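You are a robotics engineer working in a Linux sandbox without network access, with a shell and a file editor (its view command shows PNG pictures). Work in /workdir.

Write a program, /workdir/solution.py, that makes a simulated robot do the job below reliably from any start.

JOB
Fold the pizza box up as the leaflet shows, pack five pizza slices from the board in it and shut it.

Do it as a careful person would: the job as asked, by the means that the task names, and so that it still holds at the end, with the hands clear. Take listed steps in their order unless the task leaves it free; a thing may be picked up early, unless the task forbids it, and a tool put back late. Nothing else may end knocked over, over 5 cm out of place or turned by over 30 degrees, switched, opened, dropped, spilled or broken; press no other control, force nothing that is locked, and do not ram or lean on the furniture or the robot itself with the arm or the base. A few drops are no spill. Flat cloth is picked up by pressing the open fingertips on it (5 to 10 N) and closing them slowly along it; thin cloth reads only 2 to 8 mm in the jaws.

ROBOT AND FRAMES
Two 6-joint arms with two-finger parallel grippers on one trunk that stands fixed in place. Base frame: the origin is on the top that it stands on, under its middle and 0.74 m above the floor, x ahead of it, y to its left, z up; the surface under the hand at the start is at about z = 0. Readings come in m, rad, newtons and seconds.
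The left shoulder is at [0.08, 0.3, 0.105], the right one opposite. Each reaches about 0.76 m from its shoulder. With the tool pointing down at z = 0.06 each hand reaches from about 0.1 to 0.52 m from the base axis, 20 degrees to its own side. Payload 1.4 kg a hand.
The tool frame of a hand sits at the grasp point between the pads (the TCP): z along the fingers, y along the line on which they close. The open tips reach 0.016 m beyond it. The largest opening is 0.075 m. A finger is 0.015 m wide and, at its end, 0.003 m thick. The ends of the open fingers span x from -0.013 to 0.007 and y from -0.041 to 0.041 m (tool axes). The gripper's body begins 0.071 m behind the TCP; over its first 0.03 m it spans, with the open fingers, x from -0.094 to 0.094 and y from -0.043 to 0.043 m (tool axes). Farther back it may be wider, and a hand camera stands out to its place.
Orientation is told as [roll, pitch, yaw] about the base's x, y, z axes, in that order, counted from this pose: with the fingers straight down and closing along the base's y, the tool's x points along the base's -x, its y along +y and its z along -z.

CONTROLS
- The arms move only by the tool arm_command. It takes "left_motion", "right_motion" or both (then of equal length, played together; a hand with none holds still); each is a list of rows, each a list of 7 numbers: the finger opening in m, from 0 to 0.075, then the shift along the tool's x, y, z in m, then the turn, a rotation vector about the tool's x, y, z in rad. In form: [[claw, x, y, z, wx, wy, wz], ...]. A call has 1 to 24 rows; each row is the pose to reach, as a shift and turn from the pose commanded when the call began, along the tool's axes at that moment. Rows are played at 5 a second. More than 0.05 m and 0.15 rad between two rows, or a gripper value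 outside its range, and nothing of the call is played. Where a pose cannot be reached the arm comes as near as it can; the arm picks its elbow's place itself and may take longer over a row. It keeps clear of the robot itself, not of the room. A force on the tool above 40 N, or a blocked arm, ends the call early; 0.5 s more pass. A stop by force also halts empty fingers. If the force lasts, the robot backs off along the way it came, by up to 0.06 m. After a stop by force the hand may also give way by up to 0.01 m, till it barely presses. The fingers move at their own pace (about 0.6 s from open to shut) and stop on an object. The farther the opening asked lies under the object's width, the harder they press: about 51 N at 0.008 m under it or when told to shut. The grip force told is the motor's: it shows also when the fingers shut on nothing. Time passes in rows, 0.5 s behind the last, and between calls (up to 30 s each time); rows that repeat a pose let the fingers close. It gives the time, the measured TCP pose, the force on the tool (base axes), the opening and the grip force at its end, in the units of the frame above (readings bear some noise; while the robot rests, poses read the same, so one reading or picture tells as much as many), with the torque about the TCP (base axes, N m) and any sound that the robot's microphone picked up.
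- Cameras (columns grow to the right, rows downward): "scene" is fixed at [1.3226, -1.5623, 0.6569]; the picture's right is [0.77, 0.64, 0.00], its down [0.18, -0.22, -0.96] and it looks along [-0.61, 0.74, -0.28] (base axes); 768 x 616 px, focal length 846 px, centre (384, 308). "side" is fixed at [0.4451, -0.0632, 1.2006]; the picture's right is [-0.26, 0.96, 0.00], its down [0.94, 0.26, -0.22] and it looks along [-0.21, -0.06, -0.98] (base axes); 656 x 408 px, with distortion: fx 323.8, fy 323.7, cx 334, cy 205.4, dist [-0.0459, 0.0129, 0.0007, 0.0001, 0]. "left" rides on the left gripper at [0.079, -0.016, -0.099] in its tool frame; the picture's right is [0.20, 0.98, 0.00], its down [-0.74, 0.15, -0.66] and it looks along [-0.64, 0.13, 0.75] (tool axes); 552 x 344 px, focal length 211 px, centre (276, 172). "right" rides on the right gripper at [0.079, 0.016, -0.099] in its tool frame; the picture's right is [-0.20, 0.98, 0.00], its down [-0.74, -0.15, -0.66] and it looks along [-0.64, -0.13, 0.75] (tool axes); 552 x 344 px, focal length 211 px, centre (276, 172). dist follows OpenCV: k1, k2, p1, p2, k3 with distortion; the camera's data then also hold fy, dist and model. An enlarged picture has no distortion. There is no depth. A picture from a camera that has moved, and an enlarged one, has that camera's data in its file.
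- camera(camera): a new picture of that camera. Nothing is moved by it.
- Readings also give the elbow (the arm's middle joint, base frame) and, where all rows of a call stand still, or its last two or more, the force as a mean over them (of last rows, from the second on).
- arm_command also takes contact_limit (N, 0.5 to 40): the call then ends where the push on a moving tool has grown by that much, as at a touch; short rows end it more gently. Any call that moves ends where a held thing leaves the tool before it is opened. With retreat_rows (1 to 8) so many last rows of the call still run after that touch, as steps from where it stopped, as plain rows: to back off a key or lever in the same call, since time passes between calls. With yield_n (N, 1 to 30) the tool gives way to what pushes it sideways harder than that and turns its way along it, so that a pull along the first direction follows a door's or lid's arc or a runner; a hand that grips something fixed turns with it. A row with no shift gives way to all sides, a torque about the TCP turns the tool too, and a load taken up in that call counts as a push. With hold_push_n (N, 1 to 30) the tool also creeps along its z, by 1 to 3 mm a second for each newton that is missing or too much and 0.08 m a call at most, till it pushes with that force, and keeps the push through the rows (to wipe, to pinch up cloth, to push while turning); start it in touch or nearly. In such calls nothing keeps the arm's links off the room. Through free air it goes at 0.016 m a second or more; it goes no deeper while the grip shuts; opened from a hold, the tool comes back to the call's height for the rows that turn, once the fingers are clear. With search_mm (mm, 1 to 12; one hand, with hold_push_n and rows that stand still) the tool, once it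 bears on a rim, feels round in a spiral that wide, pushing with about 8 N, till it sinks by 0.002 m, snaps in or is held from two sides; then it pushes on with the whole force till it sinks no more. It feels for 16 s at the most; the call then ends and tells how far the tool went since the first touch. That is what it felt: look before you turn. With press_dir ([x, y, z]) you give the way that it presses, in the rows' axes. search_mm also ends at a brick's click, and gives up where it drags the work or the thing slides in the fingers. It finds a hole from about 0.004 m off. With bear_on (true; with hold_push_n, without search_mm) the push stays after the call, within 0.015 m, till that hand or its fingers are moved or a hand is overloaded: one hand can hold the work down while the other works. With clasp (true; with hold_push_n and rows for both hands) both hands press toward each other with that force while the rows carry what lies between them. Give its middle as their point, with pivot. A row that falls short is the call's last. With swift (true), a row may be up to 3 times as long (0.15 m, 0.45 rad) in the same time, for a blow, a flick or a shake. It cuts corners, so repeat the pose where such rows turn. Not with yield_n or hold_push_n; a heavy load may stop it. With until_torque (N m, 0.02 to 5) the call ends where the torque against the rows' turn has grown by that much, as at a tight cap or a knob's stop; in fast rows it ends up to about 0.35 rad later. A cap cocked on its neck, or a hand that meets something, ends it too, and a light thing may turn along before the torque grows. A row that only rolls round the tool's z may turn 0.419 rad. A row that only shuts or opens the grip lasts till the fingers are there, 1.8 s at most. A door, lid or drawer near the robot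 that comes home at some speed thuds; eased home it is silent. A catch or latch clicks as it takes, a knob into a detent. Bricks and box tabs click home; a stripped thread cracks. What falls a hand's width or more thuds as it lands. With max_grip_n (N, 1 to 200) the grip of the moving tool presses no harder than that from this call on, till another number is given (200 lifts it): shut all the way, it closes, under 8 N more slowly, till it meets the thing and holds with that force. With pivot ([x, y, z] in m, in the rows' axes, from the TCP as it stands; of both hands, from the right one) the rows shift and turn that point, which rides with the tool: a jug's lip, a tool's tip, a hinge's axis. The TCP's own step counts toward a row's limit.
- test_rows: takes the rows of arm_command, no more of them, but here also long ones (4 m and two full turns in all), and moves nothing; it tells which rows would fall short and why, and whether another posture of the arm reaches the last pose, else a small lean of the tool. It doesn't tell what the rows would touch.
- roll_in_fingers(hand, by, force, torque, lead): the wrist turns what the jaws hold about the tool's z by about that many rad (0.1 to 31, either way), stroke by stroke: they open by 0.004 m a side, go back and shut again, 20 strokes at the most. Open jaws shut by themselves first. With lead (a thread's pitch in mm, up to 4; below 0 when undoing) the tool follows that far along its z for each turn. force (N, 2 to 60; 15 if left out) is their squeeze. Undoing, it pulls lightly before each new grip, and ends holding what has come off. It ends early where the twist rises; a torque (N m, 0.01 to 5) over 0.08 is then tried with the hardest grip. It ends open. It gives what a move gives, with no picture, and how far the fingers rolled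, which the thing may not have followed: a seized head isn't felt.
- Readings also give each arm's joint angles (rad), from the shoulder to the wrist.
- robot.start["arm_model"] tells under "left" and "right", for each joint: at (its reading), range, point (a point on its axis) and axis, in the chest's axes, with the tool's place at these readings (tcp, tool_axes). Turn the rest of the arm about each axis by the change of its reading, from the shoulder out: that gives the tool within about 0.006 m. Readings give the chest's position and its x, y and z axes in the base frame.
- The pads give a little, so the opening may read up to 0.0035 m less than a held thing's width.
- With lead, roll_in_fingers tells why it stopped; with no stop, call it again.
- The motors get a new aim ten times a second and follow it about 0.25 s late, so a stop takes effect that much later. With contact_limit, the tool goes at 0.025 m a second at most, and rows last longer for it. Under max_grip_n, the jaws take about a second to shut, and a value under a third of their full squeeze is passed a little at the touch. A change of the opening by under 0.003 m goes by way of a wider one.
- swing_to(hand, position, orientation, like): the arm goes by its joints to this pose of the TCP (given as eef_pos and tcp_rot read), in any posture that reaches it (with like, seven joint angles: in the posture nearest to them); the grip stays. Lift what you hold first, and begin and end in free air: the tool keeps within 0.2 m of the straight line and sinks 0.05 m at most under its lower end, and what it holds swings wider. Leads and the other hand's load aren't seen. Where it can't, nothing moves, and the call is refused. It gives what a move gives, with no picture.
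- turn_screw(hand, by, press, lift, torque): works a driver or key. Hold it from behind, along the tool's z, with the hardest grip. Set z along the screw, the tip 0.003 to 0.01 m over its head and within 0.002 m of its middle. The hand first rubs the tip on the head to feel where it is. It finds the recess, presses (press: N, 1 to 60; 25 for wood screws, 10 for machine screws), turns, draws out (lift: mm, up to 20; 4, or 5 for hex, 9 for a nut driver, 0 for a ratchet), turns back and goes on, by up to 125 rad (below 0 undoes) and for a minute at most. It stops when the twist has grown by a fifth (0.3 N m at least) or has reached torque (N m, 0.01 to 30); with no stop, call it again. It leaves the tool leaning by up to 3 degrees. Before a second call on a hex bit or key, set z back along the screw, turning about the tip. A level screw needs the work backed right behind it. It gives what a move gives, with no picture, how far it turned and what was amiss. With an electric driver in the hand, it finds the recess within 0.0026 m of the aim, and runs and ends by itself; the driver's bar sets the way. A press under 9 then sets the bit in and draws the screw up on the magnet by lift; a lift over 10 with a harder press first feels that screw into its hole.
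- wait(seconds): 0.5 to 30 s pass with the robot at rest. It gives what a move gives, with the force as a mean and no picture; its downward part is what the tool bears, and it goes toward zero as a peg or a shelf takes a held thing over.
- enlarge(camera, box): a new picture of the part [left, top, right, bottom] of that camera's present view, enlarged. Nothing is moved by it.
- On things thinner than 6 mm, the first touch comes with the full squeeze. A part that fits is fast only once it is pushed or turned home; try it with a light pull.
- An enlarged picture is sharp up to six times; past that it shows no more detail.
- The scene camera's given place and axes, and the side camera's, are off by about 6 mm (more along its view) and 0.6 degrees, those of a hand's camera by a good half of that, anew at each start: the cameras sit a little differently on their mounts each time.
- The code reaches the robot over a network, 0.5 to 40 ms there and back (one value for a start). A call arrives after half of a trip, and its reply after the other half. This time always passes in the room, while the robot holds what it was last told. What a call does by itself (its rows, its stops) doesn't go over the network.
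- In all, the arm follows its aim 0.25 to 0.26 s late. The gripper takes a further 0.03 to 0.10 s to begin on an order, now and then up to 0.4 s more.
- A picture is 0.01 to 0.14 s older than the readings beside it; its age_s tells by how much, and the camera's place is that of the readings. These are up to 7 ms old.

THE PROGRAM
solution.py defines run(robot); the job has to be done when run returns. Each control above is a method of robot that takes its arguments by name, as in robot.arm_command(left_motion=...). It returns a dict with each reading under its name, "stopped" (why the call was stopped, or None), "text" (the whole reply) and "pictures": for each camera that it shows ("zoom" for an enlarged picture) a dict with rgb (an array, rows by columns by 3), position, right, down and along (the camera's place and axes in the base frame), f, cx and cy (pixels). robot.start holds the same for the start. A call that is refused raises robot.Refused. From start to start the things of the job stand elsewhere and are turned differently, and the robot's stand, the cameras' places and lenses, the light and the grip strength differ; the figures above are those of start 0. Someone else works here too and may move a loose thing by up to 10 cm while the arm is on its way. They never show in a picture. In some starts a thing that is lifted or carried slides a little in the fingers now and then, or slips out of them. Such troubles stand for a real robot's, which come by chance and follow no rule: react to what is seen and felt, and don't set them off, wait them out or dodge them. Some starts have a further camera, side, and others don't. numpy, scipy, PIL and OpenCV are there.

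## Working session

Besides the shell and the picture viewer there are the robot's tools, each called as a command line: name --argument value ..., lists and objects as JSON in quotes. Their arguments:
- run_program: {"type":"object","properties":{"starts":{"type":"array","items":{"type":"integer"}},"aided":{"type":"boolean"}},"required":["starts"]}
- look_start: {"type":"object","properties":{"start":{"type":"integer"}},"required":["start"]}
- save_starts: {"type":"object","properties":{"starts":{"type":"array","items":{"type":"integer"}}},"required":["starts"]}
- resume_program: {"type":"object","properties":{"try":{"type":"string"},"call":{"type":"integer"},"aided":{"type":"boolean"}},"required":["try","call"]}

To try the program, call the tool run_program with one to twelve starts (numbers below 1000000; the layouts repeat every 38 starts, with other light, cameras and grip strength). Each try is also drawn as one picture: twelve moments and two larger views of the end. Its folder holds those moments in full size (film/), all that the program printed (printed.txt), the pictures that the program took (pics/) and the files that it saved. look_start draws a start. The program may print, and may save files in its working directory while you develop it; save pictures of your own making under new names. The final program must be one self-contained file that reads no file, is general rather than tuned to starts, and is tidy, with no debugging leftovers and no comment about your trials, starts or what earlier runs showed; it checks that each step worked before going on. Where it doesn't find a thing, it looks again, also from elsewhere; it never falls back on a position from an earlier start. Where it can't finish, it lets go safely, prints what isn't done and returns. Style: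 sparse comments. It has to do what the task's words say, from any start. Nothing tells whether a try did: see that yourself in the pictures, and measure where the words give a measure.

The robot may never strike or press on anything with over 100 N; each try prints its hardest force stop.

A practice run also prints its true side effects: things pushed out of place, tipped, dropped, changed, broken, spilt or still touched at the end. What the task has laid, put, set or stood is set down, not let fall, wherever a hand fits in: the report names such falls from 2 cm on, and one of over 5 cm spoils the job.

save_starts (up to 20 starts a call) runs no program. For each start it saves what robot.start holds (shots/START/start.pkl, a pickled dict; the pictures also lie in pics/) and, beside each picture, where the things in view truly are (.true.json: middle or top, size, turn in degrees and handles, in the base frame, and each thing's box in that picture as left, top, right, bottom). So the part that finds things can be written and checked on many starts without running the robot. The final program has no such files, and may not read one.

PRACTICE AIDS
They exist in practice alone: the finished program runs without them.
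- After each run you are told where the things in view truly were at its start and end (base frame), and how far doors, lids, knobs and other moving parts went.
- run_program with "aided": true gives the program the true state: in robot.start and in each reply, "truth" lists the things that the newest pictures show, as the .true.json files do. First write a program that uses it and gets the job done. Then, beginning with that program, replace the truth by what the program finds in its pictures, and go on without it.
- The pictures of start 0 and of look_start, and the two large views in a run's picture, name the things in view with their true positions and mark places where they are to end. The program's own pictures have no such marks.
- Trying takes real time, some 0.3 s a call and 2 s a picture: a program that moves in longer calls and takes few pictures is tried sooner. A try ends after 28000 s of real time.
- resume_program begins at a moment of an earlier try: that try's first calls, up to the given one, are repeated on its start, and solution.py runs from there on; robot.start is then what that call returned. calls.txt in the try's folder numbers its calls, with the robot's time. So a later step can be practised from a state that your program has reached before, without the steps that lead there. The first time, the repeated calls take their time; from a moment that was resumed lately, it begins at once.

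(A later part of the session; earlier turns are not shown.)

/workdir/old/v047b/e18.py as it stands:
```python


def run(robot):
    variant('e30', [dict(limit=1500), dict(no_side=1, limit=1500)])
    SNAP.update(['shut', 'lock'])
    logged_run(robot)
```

```bash
cd /workdir && cat src/jobs.py && cat src/e18.py
```

```text
OPT = {}


BASE_SPOTS = [(u, v) for u in (-0.045, 0, 0.04) for v in (-0.07, 0, 0.07)]
LOCK_SPOTS = [(u, v) for u in (-0.048, -0.03, -0.005) for v in (-0.08, -0.04, 0, 0.04, 0.08)]
FLAT_SPOTS = BASE_SPOTS + [(u, v) for u in (-0.18, -0.105, 0.105, 0.155) for v in (-0.06, 0, 0.06)]


def crease_ways(make, name, *options):
    return lambda: [make(name, s, flip, *args) for s in PLACES[kind(name)] for flip in (1, -1) for args in options]


def pry_ways(name, now):
    return crease_ways(lever, name, *[(now, dip) for dip in ((3.3, 2.4, 4.2) if now < 4 else (3.3,))])


def ear_ways(name, side, now, tops):
    def make():
        ways = [tuck(name, flip, pitch, side, now, tops[0] + {'ear': -6, 'heel': 8}[kind(name)]) for flip in (1, -1) for pitch in (0, 20, -20) if now >= 40]
        for flip, lean, top in itertools.product((1, -1), (0, 15, -15), tops):
            ways.append(turn_ear(name, flip, lean, side, now, top))
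            ways[-1].cost += (tops[0] - top) / 40
        return ways
    return make


def front_ways(make, front, curl, *leans):
    return lambda: [make(s, flip, front, curl, *lean) for s in PLACES['inner'] for flip in (1, -1) for lean in itertools.product(*leans)]


def slice_ways(berth, picks):
    return lambda: [lay_slice(berth, pitch, flip, hands) for pitch in PITCHES for flip in (1, -1)
                    for hands in [[hand for hand in HANDS if (hand, pitch) in picks]] if hands]


def lid_ways(now):
    return lambda: [raise_lid(wing, flip, now, top, pitches) for wing in ('wing+', 'wing-') for flip, top, pitches in (
        (1, 95, (0, 55)), (1, 85, (0, 45)), (1, 85, (20, 45)), (1, 65, (0, 25)), (1, 65, (-15, 25)), (1, 65, (20, 25)),
        (-1, 65, (0, 50)), (-1, 65, (20, 50)))]


def shut_ways(rest):
    return lambda: [shut_lid(s, flip, rest, tilts, lean) for s in (0.02, -0.02, 0.05, -0.05, 0.075, -0.075) for flip in (1, -1)
                    for tilts in ((28, 25, 20), (25, 10, 10), (22, 0, 0)) for lean in (0, 12, 25, -15)]


def coming_jobs(angles, latched, packed, picks):
    """What is left to do, in the leaflet's order, with the angles that each job is expected to meet."""
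    a, jobs = dict(angles), []

    def add(name, rank, make, busy, *holds, **after):
        jobs.append(Job(name, rank, a, after, make, busy, holds, optional=name[0] in ('flatten', 'tuck') or name == ('raise', 'lid')))
        a.update(after)

    def raise_panel(name, rank, busy, enough, square=0):
        if a[name] < 33:
            add(('pry', name), rank, pry_ways(name, a[name]), busy, **{name: 45})
        if a[name] < enough:
            add(('press', name), rank, crease_ways(press_over, name, *[(a[name], 170, roll) for roll in (32, 40, 48)]), busy, **{name: 76})
        if a[name] < square:
            add(('flatten', name), rank, crease_ways(flatten, name, (a[name], OPT.get('top', 171))), busy, **{name: 91})

    if not latched:
        wall = ['front', 'rim', 'inner', 'ear+', 'ear-']
        for s in '+-':
            if max(a['ear' + s], a['heel' + s]) < 25:
                raise_panel('side' + s, 0, [n + s for n in ('side', 'ear', 'heel')], 60, OPT.get('square', 80))
        for name in ('ear+', 'ear-', 'heel+', 'heel-'):
            busy = [n + name[-1] for n in ('side', kind(name))]
            enough, top = OPT.get(kind(name), {'ear': (79, 156), 'heel': (84, 161)}[kind(name)])
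            if a[name] < 40:
                add(('crack', name), 1, ear_ways(name, a['side' + name[-1]], a[name], (top, 120, 90)), busy, FLAT_SPOTS, **{name: 55})
            if a[name] < enough:
                add(('tuck', name), 1, ear_ways(name, a['side' + name[-1]], a[name], (top + 4 * (a[name] > 0.95 * enough),)), busy, FLAT_SPOTS, **{name: 87})
        if a['front'] < 26:
            if a['front'] < 5 and a['rim'] + a['inner'] < OPT.get('curl', 17):
                add(('pry', 'inner'), 2, pry_ways('inner', a['rim'] + a['inner']), wall[:3], rim=22)
            add(('raise', 'front'), 3, front_ways(raise_front, a['front'], a['rim'] + a['inner'], (30, 20)), wall, [p for p in BASE_SPOTS if p[0] >= 0], front=38, rim=25)
        add(('lock', 'front'), 3, front_ways(lock_front, a['front'], a['rim'] + a['inner'], (20, 8), (0, 14, -14, 26, -26)), wall, *OPT.get('lockhold', ('side', LOCK_SPOTS)),
            **dict.fromkeys(wall + ['side+', 'side-'], 90))
    if a['lid'] < 30:
        for name in ('wing+', 'wing-'):
            raise_panel(name, 4, [name], 58, 87)
        raise_panel('flap', 4, ['flap'], 70)
    top = ['back', 'lid', 'flap', 'wing+', 'wing-']
    if a['back'] + a['lid'] < 12:
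        add(('raise', 'lid'), 5, lid_ways(a['back'] + a['lid']), top, [p for p in BASE_SPOTS if p[0] <= 0], back=25)
    for berth, pick in enumerate(picks, packed):
        jobs.append(Job((f'pack{berth}', 'slice'), 6, a, {}, slice_ways(berth, pick), picks=pick))
    if a['back'] + a['lid'] < 174:
        add(('shut', 'lid'), 7, shut_ways((a['back'], a['lid'])), top + ['front', 'rim', 'inner'], 'stop', back=90, lid=90)
    return jobs


def ready_jobs(jobs):
    first = {}
    for job in jobs:
        if job.rank == jobs[0].rank:
            first.setdefault(job.name[1], job)
    return list(first.values())


def run(robot):
    variant('e31', [dict(limit=1400), dict(no_side=1, limit=1400), dict(limit=1400, linger=45), dict(no_side=1, limit=1400, linger=45)])
    SNAP.update(['shut', 'lock'])
    logged_run(robot)
```

```bash
cd /workdir && cat src/packer.py
```

```text
EYE, GAZE = vec(0.079, 0, -0.099), vec(-0.31, 0, 0.95)
SIGHTS = [(roll, turn(Y, -rad(lean)) @ turn(X, rad(side)) @ turn(Z, rad(roll)) @ DOWN)
          for roll in range(-100, 101, 25) for lean in (-15, 0, 12, 24, 36) for side in (-20, 0, 20)]


SURVEYS = [((0.4, 0.5, 50), (0.42, 0.24, 0), (0.3, 0.05, -75)), ((0.15, 0.6, 75), (0.58, 0.35, 0), (0.5, 0.0, -50), (0.15, 0.12, -100))]
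PORTIONS = len(BERTHS)
ATTEMPTS = {'pry': 18, 'press': 8, 'flatten': 3, 'crack': 8, 'tuck': 4, 'raise': 8, 'lock': 8, 'shut': 8, 'drag': 40}


class Stuck(Exception):
    """The work can't go on."""


class Watcher(Hands):
    """Keeps track of the box and the pizza with the cameras."""

    def peer(self, hand, target, distance, roll=0, tilt=20):
        """Takes the hand's camera to where it sees the target past the fingers, and gives its picture, or None."""
        w, chain = self.world, self.world.chain[hand]
        facing = turn(Z, math.atan2(*(target[:2] - chain.base)[::-1]))
        options = [(abs(r - roll) / 60 + abs(deg(math.acos(-(R @ GAZE)[2])) - tilt) / 40 + 3 * (k - 1),
                    pose(target - facing @ R @ (k * distance * GAZE + EYE), facing @ R)) for r, R in SIGHTS for k in (1, 1.25, 1.5)]
        cost, Ts = (np.array(a) for a in zip(*options))
        q, room = w.reach(hand, Ts)
        things = Space([TABLE_SLAB] + card_slabs(w.box(), w.folds()) + self.site.slabs(), POST_BALLS)
        clear = ((i, balls) for i in [i for i in np.argsort(cost) if room[i] > 0.15][:40] for balls in [arm_balls(chain, q[i], OPEN)]
                 for free in [things.clearance(balls)] if free.min() > 0.003 and free[:len(HAND_BALLS)].min() > 0.03)
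        for i, balls in itertools.islice(clear, 4):
            try:
                self.make_room(other(hand), balls)
                if self.route(hand, Step(Ts[i], OPEN), effort=15):
                    self.travel(hand, Step(Ts[i], OPEN))
                    return self.view(hand)
            except Snag:
                return self.recover()

    def nearest(self, point):
        return sorted(HANDS, key=lambda hand: abs(np.linalg.norm(self.world.chain[hand].base - point[:2]) - 0.3))

    def glances(self, target, distance, hands):
        """Pictures of a spot from one place after another."""
        for hand, roll, farther in ((0, 0, 1), (0, 60, 1.2), (1, 0, 1.2), (0, -60, 1), (1, -50, 1.4)):
            view = self.peer(hands[hand], target, distance * farther, roll * (1 if hands[hand] == 'left' else -1), 15)
            if view:
                yield view

    def fixed_views(self, around, half):
        return [self.view(camera, around, half) for camera in self.fixed]

    def survey(self, spots):
        views = self.fixed_views((0.3, 0.22, 0), 0.45) + self.fixed_views((0.3, -0.22, 0), 0.45)
        for hand, s in zip(HANDS, (1, -1)):
            views += [self.peer(hand, vec(x, s * y, 0), 0.38, s * roll, 30) for x, y, roll in spots]
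        return [view for view in views if view]

    def get_bearings(self):
        """Finds the blank, learns the errors of arms and cameras on it, and finds the pizza and the table."""
        w, views = self.world, [View(camera, picture, self.now) for camera, picture in self.robot.start['pictures'].items()]
        for spots in SURVEYS:
            views += self.survey(spots)
            if find_blank(w, views):
                break
        else:
            raise Stuck('the box was not found')
        self.find_pizza(views)
        spots = apply(w.box(), [(u, v, 0) for u in (-0.13, 0.08) for v in (-0.09, 0.09)])
        for hand in self.nearest(w.x)[::-1]:
            order = np.argsort(np.abs(np.linalg.norm(spots[:, :2] - w.chain[hand].base, axis=1) - 0.3))
            for spot, roll, tilt in zip(spots[order[[0, 1, 0, 2]]], (0, 75, -75, 0), (20, 25, 25, 42)):
                view = self.peer(hand, spot, 0.21, roll, tilt)
                settle(w, [view] if view else [])
        self.find_pizza()
        self.site.table, self.site.half = find_table(w, views, self.site.board)
        self.look(None, [w.folds()], [])

    def pizza_views(self):
        middle = self.site.board[:3, 3]
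        if np.linalg.norm(middle) < 2:
            for k, view in enumerate(self.glances(middle, 0.32, self.nearest(middle))):
                yield [view] + self.fixed_views(middle, 0.4) * (k == 1)
        for spots in SURVEYS:
            yield self.survey(spots)

    def find_pizza(self, views=()):
        """Looks the board over, and then farther afield, till all slices that aren't packed are found."""
        site, seen, sightings = self.site, [], []
        for batch in itertools.chain([views] * bool(views), self.pizza_views()):
            seen += batch
            sightings += [(worth * (0.6 if view.camera == 'scene' else 1), T, view) for view in batch
                          for worth, T in find_slices(self.world, view, vec(0.3, 0), 0.8, BOARD[2])]
            places = [T[:3, 3] for _, T in distinct([s[:2] for s in sightings])]
            if places or np.linalg.norm(site.board[:3, 3]) < 2:
                near = site.board[:3, 3] if np.linalg.norm(site.board[:3, 3]) < 2 else np.median(places, 0)
                site.board = find_board(self.world, seen, near)
            found = [s for worth, T, view in sightings for s in ([(worth, T)] if outside(site.board, BOARD, T[:3, 3]) < 0 else
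                                                                 find_slices(self.world, view, T[:3, 3], 0.07, 0.002))]
            site.slices = [T for _, T in distinct(found) if self.berth_of(T) not in range(self.packed)]
            if len(site.slices) + self.packed >= PORTIONS:
                break
        if not site.slices:
            raise Stuck('no more pizza was found')
        site.slices = site.slices[:PORTIONS - self.packed]

    def berth_of(self, T):
        """The number of the place in the box that this slice lies in, if any."""
        T = inv(self.world.box()) @ T
        off = np.abs(np.array(BERTHS)[:, 1] - T[1, 3])
        if off.min() < 0.023 and abs(T[0, 3]) < 0.03 and abs(T[0, 1]) > 0.85:
            return off.argmin()

    def slices_in_box(self, view):
        box = self.world.box()
        return [s for s in find_slices(self.world, view, box[:3, 3], 0.17, THICK) if outside(box, vec(0.079, 0.126), s[1][:3, 3]) < 0]

    def check_packed(self, hand):
        """Counts the slice just laid, unless it is seen to lie astray."""
        found, target = [], apply(self.world.box(), (0, BERTHS[self.packed][1] * 0.7, 0.02))
        for view in itertools.chain([self.view(hand)], itertools.islice(self.glances(target, 0.22, (hand, other(hand))), 2)):
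            found = distinct(found + self.slices_in_box(view))
            berths = [self.berth_of(T) for _, T in found]
            if self.packed in berths:
                break
        else:
            if any(berth not in range(self.packed) and self.picks(T) for berth, (_, T) in zip(berths, found)):
                raise Snag('the slice lies astray')
        self.packed += 1

    def check_slice(self, hand, piece):
        found = [T for _, T in find_slices(self.world, self.view(hand), piece[:3, 3], 0.1, piece[2, 3])
                 if gap(T, piece)[0] < 0.026 and abs(T[:3, 1] @ piece[:3, 1]) > 0.95]
        if not found:
            raise Snag('the slice is not where it was')
        return found[0] @ flat_pose(0, 0, math.pi * (found[0][:3, 1] @ piece[:3, 1] < 0))

    def check_box(self, hand):
        w, views = self.world, [self.view(hand)]
        before = w.box()
        if best_of(w, views, [(0, 0.003, NAMES)])[1] < 25:
            views += self.fixed_views(before[:3, 3] + 0.03 * Z, 0.3)
            if not best_of(w, views, [(0, 0.003, NAMES)])[0]:
                raise Snag('the box is not where it was')
        if gap(before, w.box())[0] > 0.015:
            raise Snag('the box has moved')
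        return w.box()

    def look(self, hand, likely, doubtful):
        """Brings the estimate of the box up to date, with more pictures till the doubtful folds are sure."""
        w = self.world
        for name, angle in w.folds().items():
            if not (name in LOCKED and locked(w.folds())):
                w.assume(w.index(name), angle, 0.06 if name in ('back', 'lid') and locked(w.folds()) else 0.03 * (abs(angle) > 0.02))

        def middle(names):
            frames = w.frames()
            return np.mean([apply(frames[NAMES.index(name)], (*PANELS[name]['outline'].mean(0), 0)) for name in names], 0)

        views = [self.view(hand)] * bool(hand) + self.fixed_views(middle(['base', 'back', *doubtful[:1]]), 0.3) if hand else []
        target = middle(['base', *doubtful[:1] * 2])
        hands = (hand, other(hand)) if hand else self.nearest(target)
        before, more = w.state(), self.glances(target, 0.22, hands)
        for attempt in range(5):
            sure = study(w, views[-5:], likely, doubtful, attempt > 0) if views else None
            if sure is not None and (attempt >= 3 or all(s > 0.85 for names, s in sure.items() if set(names) & set(doubtful))):
                return
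            views += itertools.islice(more, 1)
            if sure is None and attempt == 1:
                views += self.fixed_views(target, 0.45)
            w.restore(before)
        raise Stuck('the box was lost from sight')

    def recover(self, busy=None, top=0.0):
        """Puts back a slice that is still held, opens both hands and backs them off the work, the busy one to this height."""
        if self.carrying and self.width(self.carrying) > 0.025:
            with contextlib.suppress(Snag):
                self.put_back()
        for hand in sorted(HANDS, key=lambda h: h == self.holding):
            T, jaw = self.tool(hand), min(OPEN, self.width(hand) + 0.02)
            back = -0.035 * T[:3, 2] + 0.025 * Z
            rise = (top - apply(T, (0, 0, TIP))[2]) * (hand == busy)
            if rise > 0 or hand == self.holding or self.space(hand).clearance(self.balls(hand))[:FINGERS].min() < 0.012:
                self.rebase(hand, jaw)
                with contextlib.suppress(Snag):
                    self.move(hand, *[Step(shifted(T, d), jaw) for d in (0 * Z, 0 * Z, back, back + max(0, rise - back[2]) * Z)], max_grip_n=200)
        self.holding = self.carrying = None


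class Packer(Watcher):
    """Decides what is to do next, does it, and looks at what came of it."""

    def __init__(self, robot):
        super().__init__(robot)
        self.attempts, self.setbacks = collections.Counter(), collections.Counter()
        self.pick_lists, self.cramped = {}, set()
        self.latched = self.stocked = False

    def angles(self):
        return {name: deg(angle) for name, angle in self.world.folds().items()}

    def spent(self, job):
        return self.attempts[job.name] >= ATTEMPTS.get(job.name[0], 8)

    def picks_of(self, piece):
        key = (len(self.site.slices), piece.tobytes())
        if key not in self.pick_lists or any(pick[1] is not piece for pick in self.pick_lists[key].values()):
            self.pick_lists[key] = self.picks(piece)
        return self.pick_lists[key]

    def jobs(self):
        self.site.slices.sort(key=lambda T: (T[2, 3] > 0.006 or not self.picks_of(T), not handy(self.picks_of(T)), -len(self.picks_of(T))))
        picks = [self.picks_of(T) for T in self.site.slices]
        picks[1:] = [pick if handy(pick) else {(self.nearest(T[:3, 3])[0], 0): None} for pick, T in zip(picks[1:], self.site.slices[1:])]
        jobs = coming_jobs(self.angles(), self.latched, self.packed, picks)
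        for job in jobs:
            if job.name not in self.cramped and self.attempts[job.name] < 2:
                job.holds = job.holds[:1]
        return [job for job in jobs if not (job.optional and self.spent(job))]

    def work(self):
        while jobs := self.jobs():
            if jobs[0].rank >= 6 and self.packed < PORTIONS and not (self.stocked and self.site.slices):
                self.let_go()
                self.find_pizza()
                self.stocked = True
                continue
            if jobs[0].rank == 6 and not handy(jobs[0].picks) and self.attempts['shift', self.packed] < 3:
                self.shift_slice()
                continue
            ready = [job for job in ready_jobs(jobs) if not self.spent(job)]
            if not ready or self.attempts['drag', 'box'] >= ATTEMPTS['drag']:
                raise Stuck('the step "%s %s" did not succeed' % jobs[0].name)
            choice = self.choose([job for job in ready if self.setbacks[job.name] < 3])
            if choice:
                self.attempt(*choice)
            else:
                self.move_box(jobs, ready)

    def attempt(self, job, hand, way, *how):
        (verb, panel), before, snagged = job.name, self.world.folds(), False
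        self.attempts[job.name] += 1
        self.clicks = 0
        try:
            self.perform(job, hand, way, *how)
            if job.picks:
                self.check_packed(hand)
        except Snag:
            snagged, self.stocked = True, False
            self.recover(hand, way.sweep[:, 2].max(initial=0.05) + 0.015)
        doubtful = {'slice': [], 'lid': ['lid'] + ['flap'] * (verb == 'shut')}.get(panel, [panel])
        doubtful += ['side' + panel[-1]] * (kind(panel) in ('ear', 'heel')) + ['side+', 'ear+', 'side-', 'ear-'] * (verb == 'lock')
        if verb == 'lock' and self.clicks >= 2:
            self.latched, doubtful = True, []
            self.world.latch()
        if snagged or not job.picks:
            self.look(hand, [before, self.world.folds(), {**before, **{name: rad(a) for name, a in job.after.items()}}], doubtful)
        chain = next((names for names in CHAINS if panel in names), ())
        gain = sum(self.world.fold(name) - before[name] for name in chain)
        if (snagged if job.picks else gain < rad(3) or verb in ('lock', 'shut')):
            self.tries[job.name] += 1
            self.setbacks[job.name] += 1

    def shift_slice(self):
        self.attempts['shift', self.packed] += 1
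        try:
            self.bring_nearer(self.site.slices[0])
            self.stocked = False
        except NoPlace:
            self.attempts['shift', self.packed] += 3
        except Snag:
            self.stocked = False
            self.recover()

    def move_box(self, jobs, ready):
        before, shun = self.world.folds(), any(self.setbacks[job.name] >= 3 for job in ready)
        self.attempts['drag', 'box'] += 1
        self.setbacks.clear()
        try:
            self.look(self.relocate(jobs, ready, shun), [before], [])
        except NoPlace:
            for job in ready * (not shun):
                self.cramped.add(job.name)
                self.attempts[job.name] += 8 if job.optional else 2
        except Snag:
            self.recover()
            self.look(None, [before], ['side+', 'side-'] * (not self.latched))


def run(robot):
    packer = Packer(robot)
    try:
        packer.get_bearings()
        packer.work()
        print('The box is folded, packed and shut.')
    except (Stuck, Snag) as reason:
        print(f'Not done: {reason}; {packer.packed} of {PORTIONS} slices are packed.')
    with contextlib.suppress(Snag):
        packer.let_go()
    packer.recover()
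```

```bash
cd /workdir && cat src/plan.py
```

```text
CELL = 0.015
PRESSES = [(turn(Y, -rad(lean)) @ turn(X, rad(side)) @ turn(Z, rad(roll)) @ DOWN, math.hypot(lean, side) / 60 + abs(roll) / 500)
           for lean, side in ((0, 0), (12, 0), (24, 0), (34, 0), (0, 25), (0, -25), (20, 25), (20, -25), (32, 18), (32, -18))
           for roll in (0, 35, -35, 68, -68, 95, -95)]
AROUND = np.stack(np.meshgrid(*[np.arange(-0.9, 0.9, CELL)] * 2, indexing='ij'), -1)


def lookup(raster, corner, cell, xy):
    i = np.clip(np.round((xy - corner) / cell).astype(int), 0, np.array(raster.shape) - 1)
    return raster[i[..., 0], i[..., 1]]


def stand_map(chain, paths):
    """For each place of an arm's foot in the box's frame: how far it is inside the region whence one of the paths is in reach."""
    feet = AROUND.reshape(-1, 2)
    good = np.zeros(len(feet), bool)
    for Ts in paths:
        left = np.nonzero(~good & (np.linalg.norm(feet - Ts[0, :2, 3], axis=1) < 0.7))[0]
        for T in Ts[np.unique(np.linspace(0, len(Ts) - 1, 12).astype(int))]:
            d = T[:2, 3] - feet[left]
            ahead = np.zeros((len(left), 4, 4))
            c, s = (d / (np.linalg.norm(d, axis=1, keepdims=True) + 1e-9)).T[..., None]
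            ahead[:, 0], ahead[:, 1], ahead[:, 2] = c * T[0] + s * T[1], c * T[1] - s * T[0], T[2]
            ahead[:, :2, 3] = chain.base + np.outer(np.linalg.norm(d, axis=1), (1, 0))
            left = left[chain.joints(ahead)[1] > 0.1]
        good[left] = True
    good = good.reshape(AROUND.shape[:2])
    return (ndimage.distance_transform_edt(good) - 0.5) * CELL


class NoPlace(Snag):
    """The box can't be taken to where the next job could be done."""


class Job:
    """One step of the work: the ways to do it, the panels that the hand is meant to touch, and the ways to hold the box
    meanwhile: by a side wall, with a stop in front of it, or pressed down at one of some spots."""

    def __init__(self, name, rank, angles, after, make, busy=(), holds=(), picks=None, optional=False):
        self.name, self.rank, self.angles, self.after = name, rank, dict(angles), after
        self.make, self.busy, self.holds, self.picks, self.optional = make, busy, holds, picks, optional
        self.folds = {n: rad(a) for n, a in angles.items()}

    def grips(self):
        if 'stop' in self.holds:
            return stops()
        return wall_grips(self.angles, (0, 12, -12, 24, -24, 35, -35), True)

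    def ways(self):
        card = Space(card_slabs(np.eye(4), self.folds, [*self.busy, *lying(self.folds)]))
        ways = []
        for way in self.make():
            free = card.clearance(hand_balls(way.Ts, way.spans)).min()
            way.cost += 100 * max(0, 0.008 - free)
            if free > -0.002 and way.cost < np.inf:
                ways.append(way)
        return ways


def wall_grips(angles, leans=(0,), sides_only=False):
    """Pinches from above on the walls that stand: pose at rest, pose upright, and cost."""
    out, places = [], (0, 0.012, -0.015, -0.03) if sides_only else PLACES['side']
    folds = {name: rad(a) for name, a in angles.items()}
    for name, places in (('side+', places), ('side-', places), ('front', () if sides_only else (0, -0.07, 0.07))):
        if angles[name] > (85 if name == 'front' else 40):
            along = PANELS[name]['axis']
            across = np.cross(Z, along)
            pinched = ['front', 'rim', 'inner', 'ear+', 'ear-'] if name == 'front' else [name]
            others = Space(card_slabs(np.eye(4), folds, pinched + lying(folds)))
            upright, height = (88, 0.022) if sides_only else (90, 0.027)
            for s, flip, lean in itertools.product(places, (1, -1), leans):
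                foot = PANELS[name]['point'] + s * np.abs(along) - 0.003 * across * (name == 'front')
                R = turn(along, rad(upright - 90)) @ turn(across, rad(lean)) @ axes(-Z, flip * across)
                Ts = np.array([tip_pose(foot + turn(along, rad(a)) @ across * height, R) for a in (angles[name], upright)])
                free = others.clearance(hand_balls(Ts, 0.045)).min()
                if free > 0.005:
                    out.append((*Ts, abs(lean) / 40 + abs(s) + 50 * max(0, 0.012 - free)))
    return out


def stops():
    """Shut fingers that lean against the front wall: pose near it, pose at it, and cost."""
    out = []
    for s, flip, tilt, lean in itertools.product((0, 0.025, -0.025, 0.05, -0.05), (1, -1), (38, 50), (0, 15, -15, 30, -30)):
        T = tip_pose(vec(STOP[0], s, STOP[1]), turn(Y, rad(tilt)) @ turn(X, rad(lean)) @ axes(-Z, flip * X))
        out.append((shifted(T, 0.012 * X), T, abs(lean) / 60 + 6 * abs(s) + (tilt - 38) / 60))
    return out


@functools.cache
def slice_grips(far):
    """Grips in a slice's frame: cost, pitch and tool pose."""
    middle = vec(0, 0, 0.012)
    tilts, yaws, pitches, shifts = ((0, 10, 17), (0, 15, 23, 30), (0, 15, 28, 38, 46), (0, 0.025)) if far else ((0, 12), (0, 12, 20), PITCHES, (0,))
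    return [(abs(tilt) / 10 + abs(yaw) / 15 + 20 * abs(shift), pitch,
             pose(shift * Y) @ about(middle, Y, rad(tilt)) @ about(middle, Z, rad(yaw)) @ slice_grip(pitch, flip))
            for tilt, yaw, pitch, shift in itertools.product(*[{*a, *(-np.array(a))} for a in (tilts, yaws, pitches, shifts)]) for flip in (1, -1)]


def handy(picks):
    return any(abs(pitch) <= 15 and cost < 1.6 for (_, pitch), (cost, _, _) in picks.items())


class Hands(Rig):
    """Chooses hands and postures for the jobs, and keeps the arms clear of things and of each other."""

    def __init__(self, robot):
        super().__init__(robot)
        self.site = Site(np.eye(4), vec(1, 1), flat_pose(9, 9, 0), [])
        self.holding, self.picked, self.packed, self.shunned = None, None, 0, []
        self.maps = {}
        self.tries = collections.Counter()
        self.strains, self.balks, self.jams = (collections.Counter() for _ in range(3))
        self.dice = np.random.default_rng(0)

    def space(self, hand):
        w, arm = self.world, self.balls(other(hand)) + (0, 0, 0, 0.012)
        return Space([TABLE_SLAB] + card_slabs(w.box(), w.folds()) + self.site.slabs(), np.vstack([POST_BALLS, arm]))

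    def route(self, hand, step, load=None, effort=100):
        jaw = max(step.span, self.width(hand))
        return free_path(self.world.chain[hand], self.space(hand), self.posture(hand), self.posture(hand, step.T), jaw, load, effort)

    def travel(self, hand, step, load=None):
        chain = self.world.chain[hand]
        if hand == self.holding:
            self.let_go()
        if not self.synced[hand]:
            self.swing(hand, self.aim[hand].T)
        route = self.route(hand, step, load)
        if route is None and not self.holding:
            self.park(other(hand), arm_balls(chain, joint_path([self.posture(hand), self.posture(hand, step.T)]), OPEN))
            route = self.route(hand, step, load)
        if route is None:
            raise Snag('no free path')
        steps = [Step(T, step.jaw) for T in chain.forward(joint_path(route, 0.13))[1:]]
        self.move(hand, *steps, pace=0.045 if load is None else 0.03, rest=1, **({} if load is not None else {'max_grip_n': 200}))

    def sweep(self, hand, job, way, box):
        """The balls of the arm along this way and the room that it has, if it is in reach and clear of things."""
        wary = min(2, self.balks[job.name])
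        q, room = self.world.reach(hand, box @ way.Ts)
        if room.min() > 0.05 + 0.04 * wary and (self.site.support(apply(box, way.ground)) > 0.008).all():
            balls = arm_balls(self.world.chain[hand], q, way.spans)
            if (Space(self.site.slabs()).clearance(balls).min() > 0.003 and Space(balls=POST_BALLS).clearance(balls).min() > 0.018 + 0.012 * wary
                    and Space(self.site.slabs(), POST_BALLS).clearance(carried(box, way.sweep)).min(initial=1) > 0.002):
                return balls, room.min()

    def holds(self, hand, job, how, box):
        """The poses in which this hand could hold the box: approach, hold and cost."""
        if how in ('side', 'stop'):
            return [(box @ rest, box @ up, cost) for rest, up, cost in job.grips]
        out = []
        for spot in how:
            p = apply(box, (*spot, THICK))
            d = p[:2] - self.world.chain[hand].base
            if self.site.support(p) > 0.015 and np.linalg.norm(d) < 0.62:
                facing = turn(Z, math.atan2(d[1], d[0]))
                for R, cost in PRESSES:
                    T = tip_pose(p, facing @ R)
                    out.append((T, T, cost + 0.3 * (abs(spot[0]) > 0.046)))
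        return out

    def find_hold(self, hand, job, how, box, balls, sweep):
        """The best hold for this hand that keeps out of the way of the other one and the card: cost, approach, hold and kind."""
        avoid, card, on_wall = Space(balls=balls), Space(balls=carried(box, sweep)), how in ('side', 'stop')
        if self.holding == hand and not on_wall and self.aim[hand].wrench.any() and box is self.here:
            spot = apply(inv(box) @ self.aim[hand].T, (0, 0, TIP))[:2]
            if (np.linalg.norm(np.array(how) - spot, axis=1).min() < 0.02
                    and min(space.clearance(self.balls(hand)).min() for space in (avoid, card)) > 0.015):
                return -0.5, None, None, how
        holds = self.holds(hand, job, how, box)
        if not holds:
            return None
        near, Ts, cost = (np.array(a) for a in zip(*holds))
        shifts = [box[:3, :3] @ vec(x - STOP[0], 0, z - STOP[1]) for x, z in STEER[1::4]] if how == 'stop' else [0.045 * Z]
        q, room = self.world.reach(hand, Ts)
        ok = np.nonzero((room > 0.1) & np.all([self.world.reach(hand, pose(d) @ Ts)[1] > 0.05 for d in shifts], 0))[0]
        if not len(ok):
            return None
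        arm = arm_balls(self.world.chain[hand], q[ok], 0.0)
        free = Space(card_slabs(box, job.folds, lying(job.folds)) + self.site.slabs()).clearance(arm)[:, FINGERS * on_wall:].min(1)
        free = np.min([free, card.clearance(arm).min(1), Space(balls=POST_BALLS).clearance(arm).min(1) - 0.015], 0)
        aside = np.min([avoid.clearance(arm)] + [avoid.clearance(arm + (*d, 0)) + 0.004 for d in shifts], (0, 2))
        cost = cost[ok] + 40 * np.maximum(0, 0.02 - free) + 30 * np.maximum(0, 0.035 - aside) + 100 * (np.minimum(free, aside) < 0.005)
        i = np.argmin(cost)
        return (cost[i] + (how != job.holds[self.tries[job.name] // 2 % len(job.holds)]), near[ok[i]], Ts[ok[i]], how) if cost[i] < 50 else None

    def choose(self, jobs, box=None):
        """The best job, hand, way and hold with the box at this place, or None."""
        self.here = self.world.box()
        box = self.here if box is None else box
        if jobs and jobs[0].rank > 0 and self.steadiness(vec(*box[:2, 3], yaw_of(box))[None]) < -0.03:
            return None
        options = [(way.cost + 4 * max(0, 0.25 - found[1]) + 0.3 * (hand == self.holding) + self.tries[job.name] * self.dice.uniform(0, 0.8),
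                    job, hand, way, found[0])
                   for job in jobs for way in job.ways for hand in way.hands for found in [self.sweep(hand, job, way, box)] if found]
        best = None
        for cost, job, hand, way, balls in sorted(options, key=lambda o: o[0])[:20]:
            if best and cost - 0.5 > best[0]:
                break
            for hold in [self.find_hold(other(hand), job, how, box, balls, way.sweep) for how in job.holds] or [(0, None)]:
                if hold and (not best or cost + hold[0] < best[0]):
                    best = (cost + hold[0], job, hand, way, balls, hold[1:])
        return best and best[1:]

    def let_go(self):
        if self.holding:
            hand, self.holding = self.holding, None
            T, jaw = self.aim[hand].T, 0.035 * (self.width(hand) > 0.0008)
            self.move(hand, *[Step(T, jaw)] * 3, Step(shifted(T, 0.045 * Z), jaw))

    def make_room(self, hand, balls):
        """Takes this hand out of the way of the balls, if it is in it."""
        if Space(balls=balls).clearance(self.balls(hand)).min() < 0.035 and not self.park(hand, balls) and not self.holding:
            self.park(other(hand), self.balls(hand))
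            self.park(hand, balls)

    def park(self, hand, balls):
        avoid, chain = Space(balls=balls), self.world.chain[hand]
        outward = 1 if hand == 'left' else -1
        Ts = np.array([pose(np.r_[chain.base, 0.135] + r * turn(Z, a)[:, 0], turn(Z, a) @ DOWN)
                       for a in outward * np.radians([-40, -20, 0, 20, 40, 60]) for r in (0.2, 0.28, 0.35)])
        q = chain.joints(Ts)[0]
        parked = arm_balls(chain, q, 0.03)
        free = np.minimum(avoid.clearance(parked), self.space(hand).clearance(parked) + 0.02).min(1)
        for best in np.argsort(0.005 * np.abs(q - self.posture(hand)).sum(1) - np.minimum(free, 0.06))[:3]:
            if self.route(hand, Step(Ts[best], self.aim[hand].jaw), effort=30):
                self.travel(hand, Step(Ts[best], self.aim[hand].jaw))
                return True

    def take_hold(self, hand, near, T, how, first=True):
        jaw = 0.045 if how == 'side' else 0.0
        above = Step(shifted(near, 0.04 * Z), jaw)
        if first:
            self.make_room(other(hand), arm_balls(self.world.chain[hand], self.world.reach(hand, [above.T, T])[0], jaw))
        self.travel(hand, above)
        self.holding = hand
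        if how == 'side':
            self.move(hand, Step(near, jaw), Step(T, 0), rest=5, max_grip_n=40)
            if self.width(hand) < 0.0008:
                raise Snag('no wall in the fingers')
        elif how == 'stop':
            self.move(hand, Step(near, 0), Step(T, 0), pace=0.015, rest=1)
        else:
            self.feel(hand, Step(T, 0), (0, 0, TIP), THICK, 15)

    def picks(self, piece, far=False):
        """For each hand and pitch of the tool, the best way to pick this slice: cost, slice and tool pose.
        With far, also slanted grips that are only good for a short move."""
        box = self.world.box()
        slabs = [TABLE_SLAB] + [slab for slab in self.site.slabs() if slab[0] is not piece]
        if piece[2, 3] < 0.006:
            slabs += card_slabs(box, self.world.folds()) + [(box @ flat_pose(0, v, math.pi / 2), SLICE * (-1, -1, 0), SLICE)
                                                            for _, v in BERTHS[:self.packed]]
        others, out = Space(slabs, POST_BALLS), {}
        options = slice_grips(far)
        Ts = piece @ np.array([T for _, _, T in options])
        for hand in HANDS:
            q, room = self.world.reach(hand, Ts)
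            room = np.minimum(room, self.world.reach(hand, pose((0.035 if far else 0.05) * Z) @ Ts)[1] + 0.03)
            for i in np.nonzero(room > 0.06)[0]:
                cost, pitch = options[i][0] + 4 * max(0, 0.25 - room[i]), options[i][1]
                if cost < out.get((hand, pitch), [9])[0] and others.clearance(arm_balls(self.world.chain[hand], q[i], 0.064)).min() > 0.002:
                    out[hand, pitch] = (cost, piece, Ts[i])
        best = min([cost for cost, _, _ in out.values()], default=0)
        return {key: pick for key, pick in out.items() if pick[0] < best + 1.5 + 3 * far}

    def fetch(self, hand, piece, T, lift=0.05):
        """Picks the slice up. Gives its shape in the tool's frame, as balls."""
        self.make_room(other(hand), arm_balls(self.world.chain[hand], self.world.reach(hand, [shifted(T, lift * Z), T])[0], OPEN))
        self.travel(hand, Step(shifted(T, lift * Z), 0.066))
        centres = apply(inv(T) @ piece, [(x, y, 0.01) for x in (-0.011, 0.011) for y in np.linspace(-0.043, 0.043, 5)])
        T = self.check_slice(hand, piece) @ inv(piece) @ T
        self.move(hand, Step(shifted(T, 0.02 * Z), 0.066), Step(T, 0.066), pace=0.012, rest=1)
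        self.move(hand, Step(T, 0), rest=3, max_grip_n=OPT.get('bite', 6.5))
        if not 0.028 < self.width(hand) < (0.049 if lift > 0.04 else 0.061):
            raise Snag('no slice in the fingers')
        self.carrying, self.picked = hand, (T, np.insert(centres, 3, 0.012, 1))
        self.site.slices = [other_piece for other_piece in self.site.slices if other_piece is not piece]
        self.move(hand, Step(shifted(T, lift * Z), 0, span=0.042), pace=0.015)
        return self.picked[1]

    def set_down(self, hand, T):
        self.move(hand, Step(shifted(T, 0.002 * Z), 0), pace=0.012, rest=2)
        self.carrying = None
        self.move(hand, *[Step(shifted(T, 0.002 * Z), 0.066)] * 3, Step(shifted(T, 0.035 * Z), 0.066), pace=0.015)

    def put_back(self):
        hand, (T, load) = self.carrying, self.picked
        here = self.tool(hand)
        if gap(here, T)[0] > 0.06:
            self.move(hand, Step(shifted(here, max(0, 0.08 - here[2, 3]) * Z), 0, span=0.042), pace=0.015)
            self.travel(hand, Step(shifted(T, 0.035 * Z), 0, span=0.042), load)
        self.set_down(hand, T)

    def bring_nearer(self, piece):
        """Moves a slice that is hard to get at to a better place on the board. Gives its new pose."""
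        board, rest = self.site.board, [T for T in self.site.slices if T is not piece]
        spots = [pose(apply(board, (x, y, BOARD[2])), turn(Z, yaw_of(piece) + rad(a)))
                 for x in np.linspace(-0.075, 0.075, 5) for y in np.linspace(-0.105, 0.105, 7) for a in (0, 25, -25)]
        things = Space([(T, SLICE * (-1, -1, 0), SLICE) for T in rest] + card_slabs(self.world.box(), self.world.folds()))
        shape = np.array([(0, y, 0.01, 0.042) for y in (-0.035, 0, 0.035)])
        spots = [T for T in spots if things.clearance(carried(T, shape)).min() > 0 and gap(T, piece)[0] > 0.04
                 and outside(board, BOARD, apply(T, shape[:, :3])).max() < -0.012]
        for (hand, pitch), (_, _, T) in sorted(self.picks(piece, True).items(), key=lambda item: item[1][0] + abs(item[0][1]) / 40):
            foot = self.world.chain[hand].base
            for spot in sorted(spots, key=lambda S: abs(np.linalg.norm(S[:2, 3] - foot) - 0.38) + 0.5 * gap(S, piece)[0]):
                end = spot @ inv(piece) @ T
                path = [shifted(blend(T, end, k), 0.035 * Z) for k in np.linspace(0, 1, 6)] + [end]
                q, room = self.world.reach(hand, path)
                if (room.min() > 0.03 and room[-1] > 0.1 and things.clearance(arm_balls(self.world.chain[hand], q, 0.066)).min() > 0.002
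                        and handy(self.picks(spot))):
                    self.fetch(hand, piece, T, 0.035)
                    self.move(hand, *[Step(T, 0, span=0.042) for T in path[1:-1]], pace=0.015)
                    self.set_down(hand, end)
                    return spot
        raise NoPlace('no better place for the slice')

    def perform(self, job, hand, way, balls, hold):
        start, late = way.steps[0].placed(self.world.box()), hold[0] is not None and self.jams[job.name] % 2
        if not job.holds or hold[0] is not None:
            self.let_go()
            if job.holds and not late:
                self.take_hold(other(hand), *hold)
            else:
                self.make_room(other(hand), np.vstack([balls.reshape(-1, 4), carried(self.world.box(), way.sweep)]))
        load = self.fetch(hand, *job.picks[hand, way.pitch][1:]) if job.picks else None
        self.jams[job.name] += 1
        self.travel(hand, start, load)
        if late:
            self.take_hold(other(hand), *hold, False)
        self.jams[job.name] -= 1
        box = self.check_box(hand)
        for move in way.moves[1:]:
            if move.steps and move.steps[0].jaw > 0.04:
                self.carrying = None
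            try:
                self.play(hand, move, box, 0.88 ** min(2, self.strains[job.name]))
            except Snag as snag:
                self.strains[job.name] += isinstance(snag, Overload)
                self.balks[job.name] += 'reach' in str(snag)
                raise
            for name, angle in move.leaves.items():
                self.world.assume(self.world.index(name), rad(angle), 0.1)

    def play(self, hand, move, box, vigour):
        if move.aside:
            T = inv(box) @ self.aim[other(hand)].T
            tip = apply(T, (0, 0, TIP))
            self.move(other(hand), *[Step(box @ shifted(T, vec(x, tip[1], z) - tip), 0) for x, z in move.aside], **move.options)
        elif move.feel:
            step = move.steps[0].placed(box)
            box[2, 3] += self.feel(hand, step, move.feel, THICK if apply(step.T, move.feel)[2] > 0.0025 else 0.0)
        elif move.till:
            for part in (move, *move.again):
                with contextlib.suppress(Overload):
                    self.move(hand, *[s.placed(box, vigour) for s in part.steps], **part.options)
                if move.till(self.now, hand):
                    return
            raise Snag('the card does not yield')
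        else:
            self.move(hand, *[s.placed(box, vigour) for s in move.steps], **move.options)
            if move.pinches and self.width(hand) < 0.0008:
                raise Snag('no card in the fingers')

    def margins(self, key, paths, places):
        """For each hand, how far the box could be off from each place (x, y, heading) with one of the paths in reach."""
        if key not in self.maps:
            self.maps[key] = stand_map(self.world.chain['left'], paths())
        return np.array([lookup(self.maps[key], AROUND[0, 0], CELL, seen_from(places, self.world.chain[h].base)) for h in HANDS])

    def hold_margins(self, job, how, places):
        if how in ('side', 'stop'):
            return self.margins(how, lambda: [T[None] for _, T, cost in job.grips if cost < 0.7], places)
        d = np.array([np.linalg.norm(seen_from(places, self.world.chain[h].base)[:, None] - how, axis=2) for h in HANDS])
        return np.minimum(0.55 - d, d - 0.17).max(2)

    def job_margin(self, job, places):
        work = np.full((2, len(places)), -1.0)
        for pitch, hands in {way.pitch: way.hands for way in job.ways}.items():
            rows = [HANDS.index(hand) for hand in hands]
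            margins = self.margins((job.name, pitch), lambda: [way.Ts for way in job.ways if way.pitch == pitch], places)
            work[rows] = np.maximum(work, margins)[rows]
        if job.holds:
            work = np.minimum(work, np.max([self.hold_margins(job, how, places) for how in job.holds], 0)[::-1])
        ground = job.ways[0].ground[:, :2] if job.ways else []
        return np.min([work.max(0)] + [self.site.support(spread(places, p)) for p in ground], 0)

    def steadiness(self, places):
        """Above zero where the box's floor, and its centre of mass with the lid laid back, are well on the table."""
        return np.minimum(self.site.support(places[:, :2]) - 0.08, self.site.support(spread(places, (-0.08, 0))) - 0.06)

    def footing(self, places, folds, least=-1.0):
        """The room to spare that the box has at each place: to the table's edge, the board, the stand and the arms' feet."""
        points = np.vstack([apply(T, np.insert(MARK_XY[MARK_PANEL == i][::4], 2, 0, 1)) for i, T in enumerate(panel_frames(folds).values())])
        free = np.column_stack([self.steadiness(places), np.ones((len(places), 3))])
        for p in points[np.argsort(-np.linalg.norm(points[:, :2], axis=1))]:
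            rows = np.nonzero((free >= least).all(1))[0]
            free[rows, 1:] = np.minimum(free[rows, 1:], self.site.room(spread(places[rows], p[:2]), p[2]))
        return free

    def relocate(self, jobs, ready, shun=False):
        """Drags the box by one of its walls to where the most of the coming jobs can be done."""
        w = self.world
        x, y, heading = w.x[:3]
        grid = np.stack(np.meshgrid(x + 0.02 * np.arange(-int((x - 0.08) / 0.02), (0.6 - x) / 0.02),
                                    y + 0.02 * np.arange(-int((y + 0.6) / 0.02), (0.6 - y) / 0.02),
                                    heading + np.radians(np.arange(0, 360, 10)), indexing='ij'), -1)
        places = grid.reshape(-1, 3)
        origin = np.argmin(np.abs(places - w.x[:3]).sum(1))
        least = np.minimum(0, self.footing(places[[origin]], w.folds())[0] - 0.003)
        free = self.footing(places, w.folds(), least)
        nodes = np.nonzero((free >= least).all(1))[0]
        places, free, origin = places[nodes], free[nodes], np.searchsorted(nodes, origin)
        grips = [g for g in wall_grips(ready[0].angles) if g[2] < 0.03]
        if not grips:
            raise NoPlace('no wall to drag the box by')
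        usable = np.vstack([self.margins(up.round(2).tobytes(), lambda: [np.array([up, shifted(up, 0.045 * Z)])], places)
                            for _, up, _ in grips]) > 0
        effort, before = csgraph.dijkstra(drag_graph(grid.shape[:3], nodes, free, usable), directed=False, indices=origin, return_predecessors=True)
        margin = np.array([self.job_margin(job, places) for job in jobs])
        score, chain = np.zeros(len(places)), np.ones(len(places), bool)
        for rank in sorted({job.rank for job in jobs}):
            group = margin[[job.rank == rank for job in jobs]]
            score += chain * ((group > 0.012) * (1 + 10 * np.minimum(group, 0.045))).sum(0)
            chain &= (group > 0.012).all(0)
        first = margin[[job in ready for job in jobs]].max(0)
        score += 30 * np.minimum(first, 0.03) + 25 * np.minimum(free, 0.025).sum(1) - effort[:len(places)] / 25
        self.shunned += [(ready[0].rank, w.x[:3].copy())] * shun
        for rank, place in self.shunned:
            score -= 6 * (rank == ready[0].rank) * np.exp(-(apart(places, place) / 0.07) ** 2)
        score[first <= 0] = -np.inf
        score[origin] = -np.inf
        for _ in range(70):
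            goal = np.argmax(score)
            if score[goal] == -np.inf:
                break
            if self.choose(ready, flat_pose(*places[goal])):
                route = [goal]
                while route[-1] != origin:
                    route.append(before[route[-1]])
                layer, index = np.divmod(route[::-1], len(places))
                end = 1 + np.argmax(layer[1:] != layer[1])
                grip, hand = divmod(layer[1] - 1, 2)
                return self.drag(HANDS[hand], grips[grip], places[index[1:end]], free[index[1:end]])
            score -= 1.5 * np.exp(-(apart(places, places[goal]) / 0.1) ** 2) + np.where(apart(places, places[goal]) < 0.025, np.inf, 0)
        raise NoPlace('no place for the box')

    def drag(self, hand, grip, places, free):
        near, up, _ = grip
        places = np.column_stack([places[:, :2], np.unwrap(places[:, 2])])

        def line(a, b):
            return np.linspace(a, b, 2 + int(np.linalg.norm((b - a) * (1, 1, 0.2)) / 0.02))

        route, i = [], 0
        while i < len(places) - 1:
            for j in range(len(places) - 1, i, -1):
                part = line(places[i], places[j])
                reach = self.world.reach(hand, [flat_pose(*p) @ up for p in part])[1]
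                if reach.min() > 0.08 and (self.footing(part, self.world.folds()) >= np.minimum(0.01, free[i:j + 1].min(0)) - 0.003).all():
                    break
            route, i = route + [flat_pose(*p) for p in part[1:]], j
        self.let_go()
        Ts = [box @ up for box in route]
        self.make_room(other(hand), arm_balls(self.world.chain[hand], self.world.reach(hand, Ts)[0], 0.0))
        box = self.world.box()
        self.take_hold(hand, box @ near, box @ up, 'side')
        self.move(hand, *[Step(T, 0) for T in Ts], pace=0.02, twist=0.1, rest=1)
        self.world.put_box(route[-1])
        self.let_go()
        return hand


def apart(places, place):
    return np.hypot(np.linalg.norm(places[:, :2] - place[:2], axis=1), 0.15 * wrap(places[:, 2] - place[2]))


def seen_from(places, point):
    d = (complex(*point) - (places[:, 0] + 1j * places[:, 1])) * np.exp(-1j * places[:, 2])
    return np.column_stack([d.real, d.imag])


def spread(places, point):
    d = complex(*point) * np.exp(1j * places[:, 2])
    return places[:, :2] + np.column_stack([d.real, d.imag])


def drag_graph(shape, nodes, free, usable):
    """Layer 0 holds the places with the box let go; each further layer the places with one grip on it."""
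    n = len(nodes)
    number = np.full(shape, -1)
    number.ravel()[nodes] = np.arange(n)
    number = np.pad(np.pad(number, ((1, 1), (1, 1), (0, 0)), constant_values=-1), ((0, 0), (0, 0), (1, 1)), 'wrap')
    at = np.array(np.unravel_index(nodes, shape)) + 1
    toll = 1 + (60 * np.maximum(0, 0.012 - free) + 300 * np.maximum(0, -free)).sum(1)
    edges = []
    for layer, ok in enumerate(usable, 1):
        a = np.nonzero(ok)[0]
        edges.append((a, layer * n + a, np.full(len(a), 6.0)))
        for step in list(itertools.product((-1, 0, 1), repeat=3))[:13]:
            b = number[tuple(at[:, a] + np.array(step)[:, None])]
            both = (b >= 0) & ok[b]
            edges.append((layer * n + a[both], layer * n + b[both], 0.25 * np.linalg.norm(step) * (toll[a[both]] + toll[b[both]])))
    a, b, cost = (np.concatenate(e) for e in zip(*edges))
    return sparse.csr_matrix((cost, (a, b)), shape=(n * (len(usable) + 1),) * 2)
```

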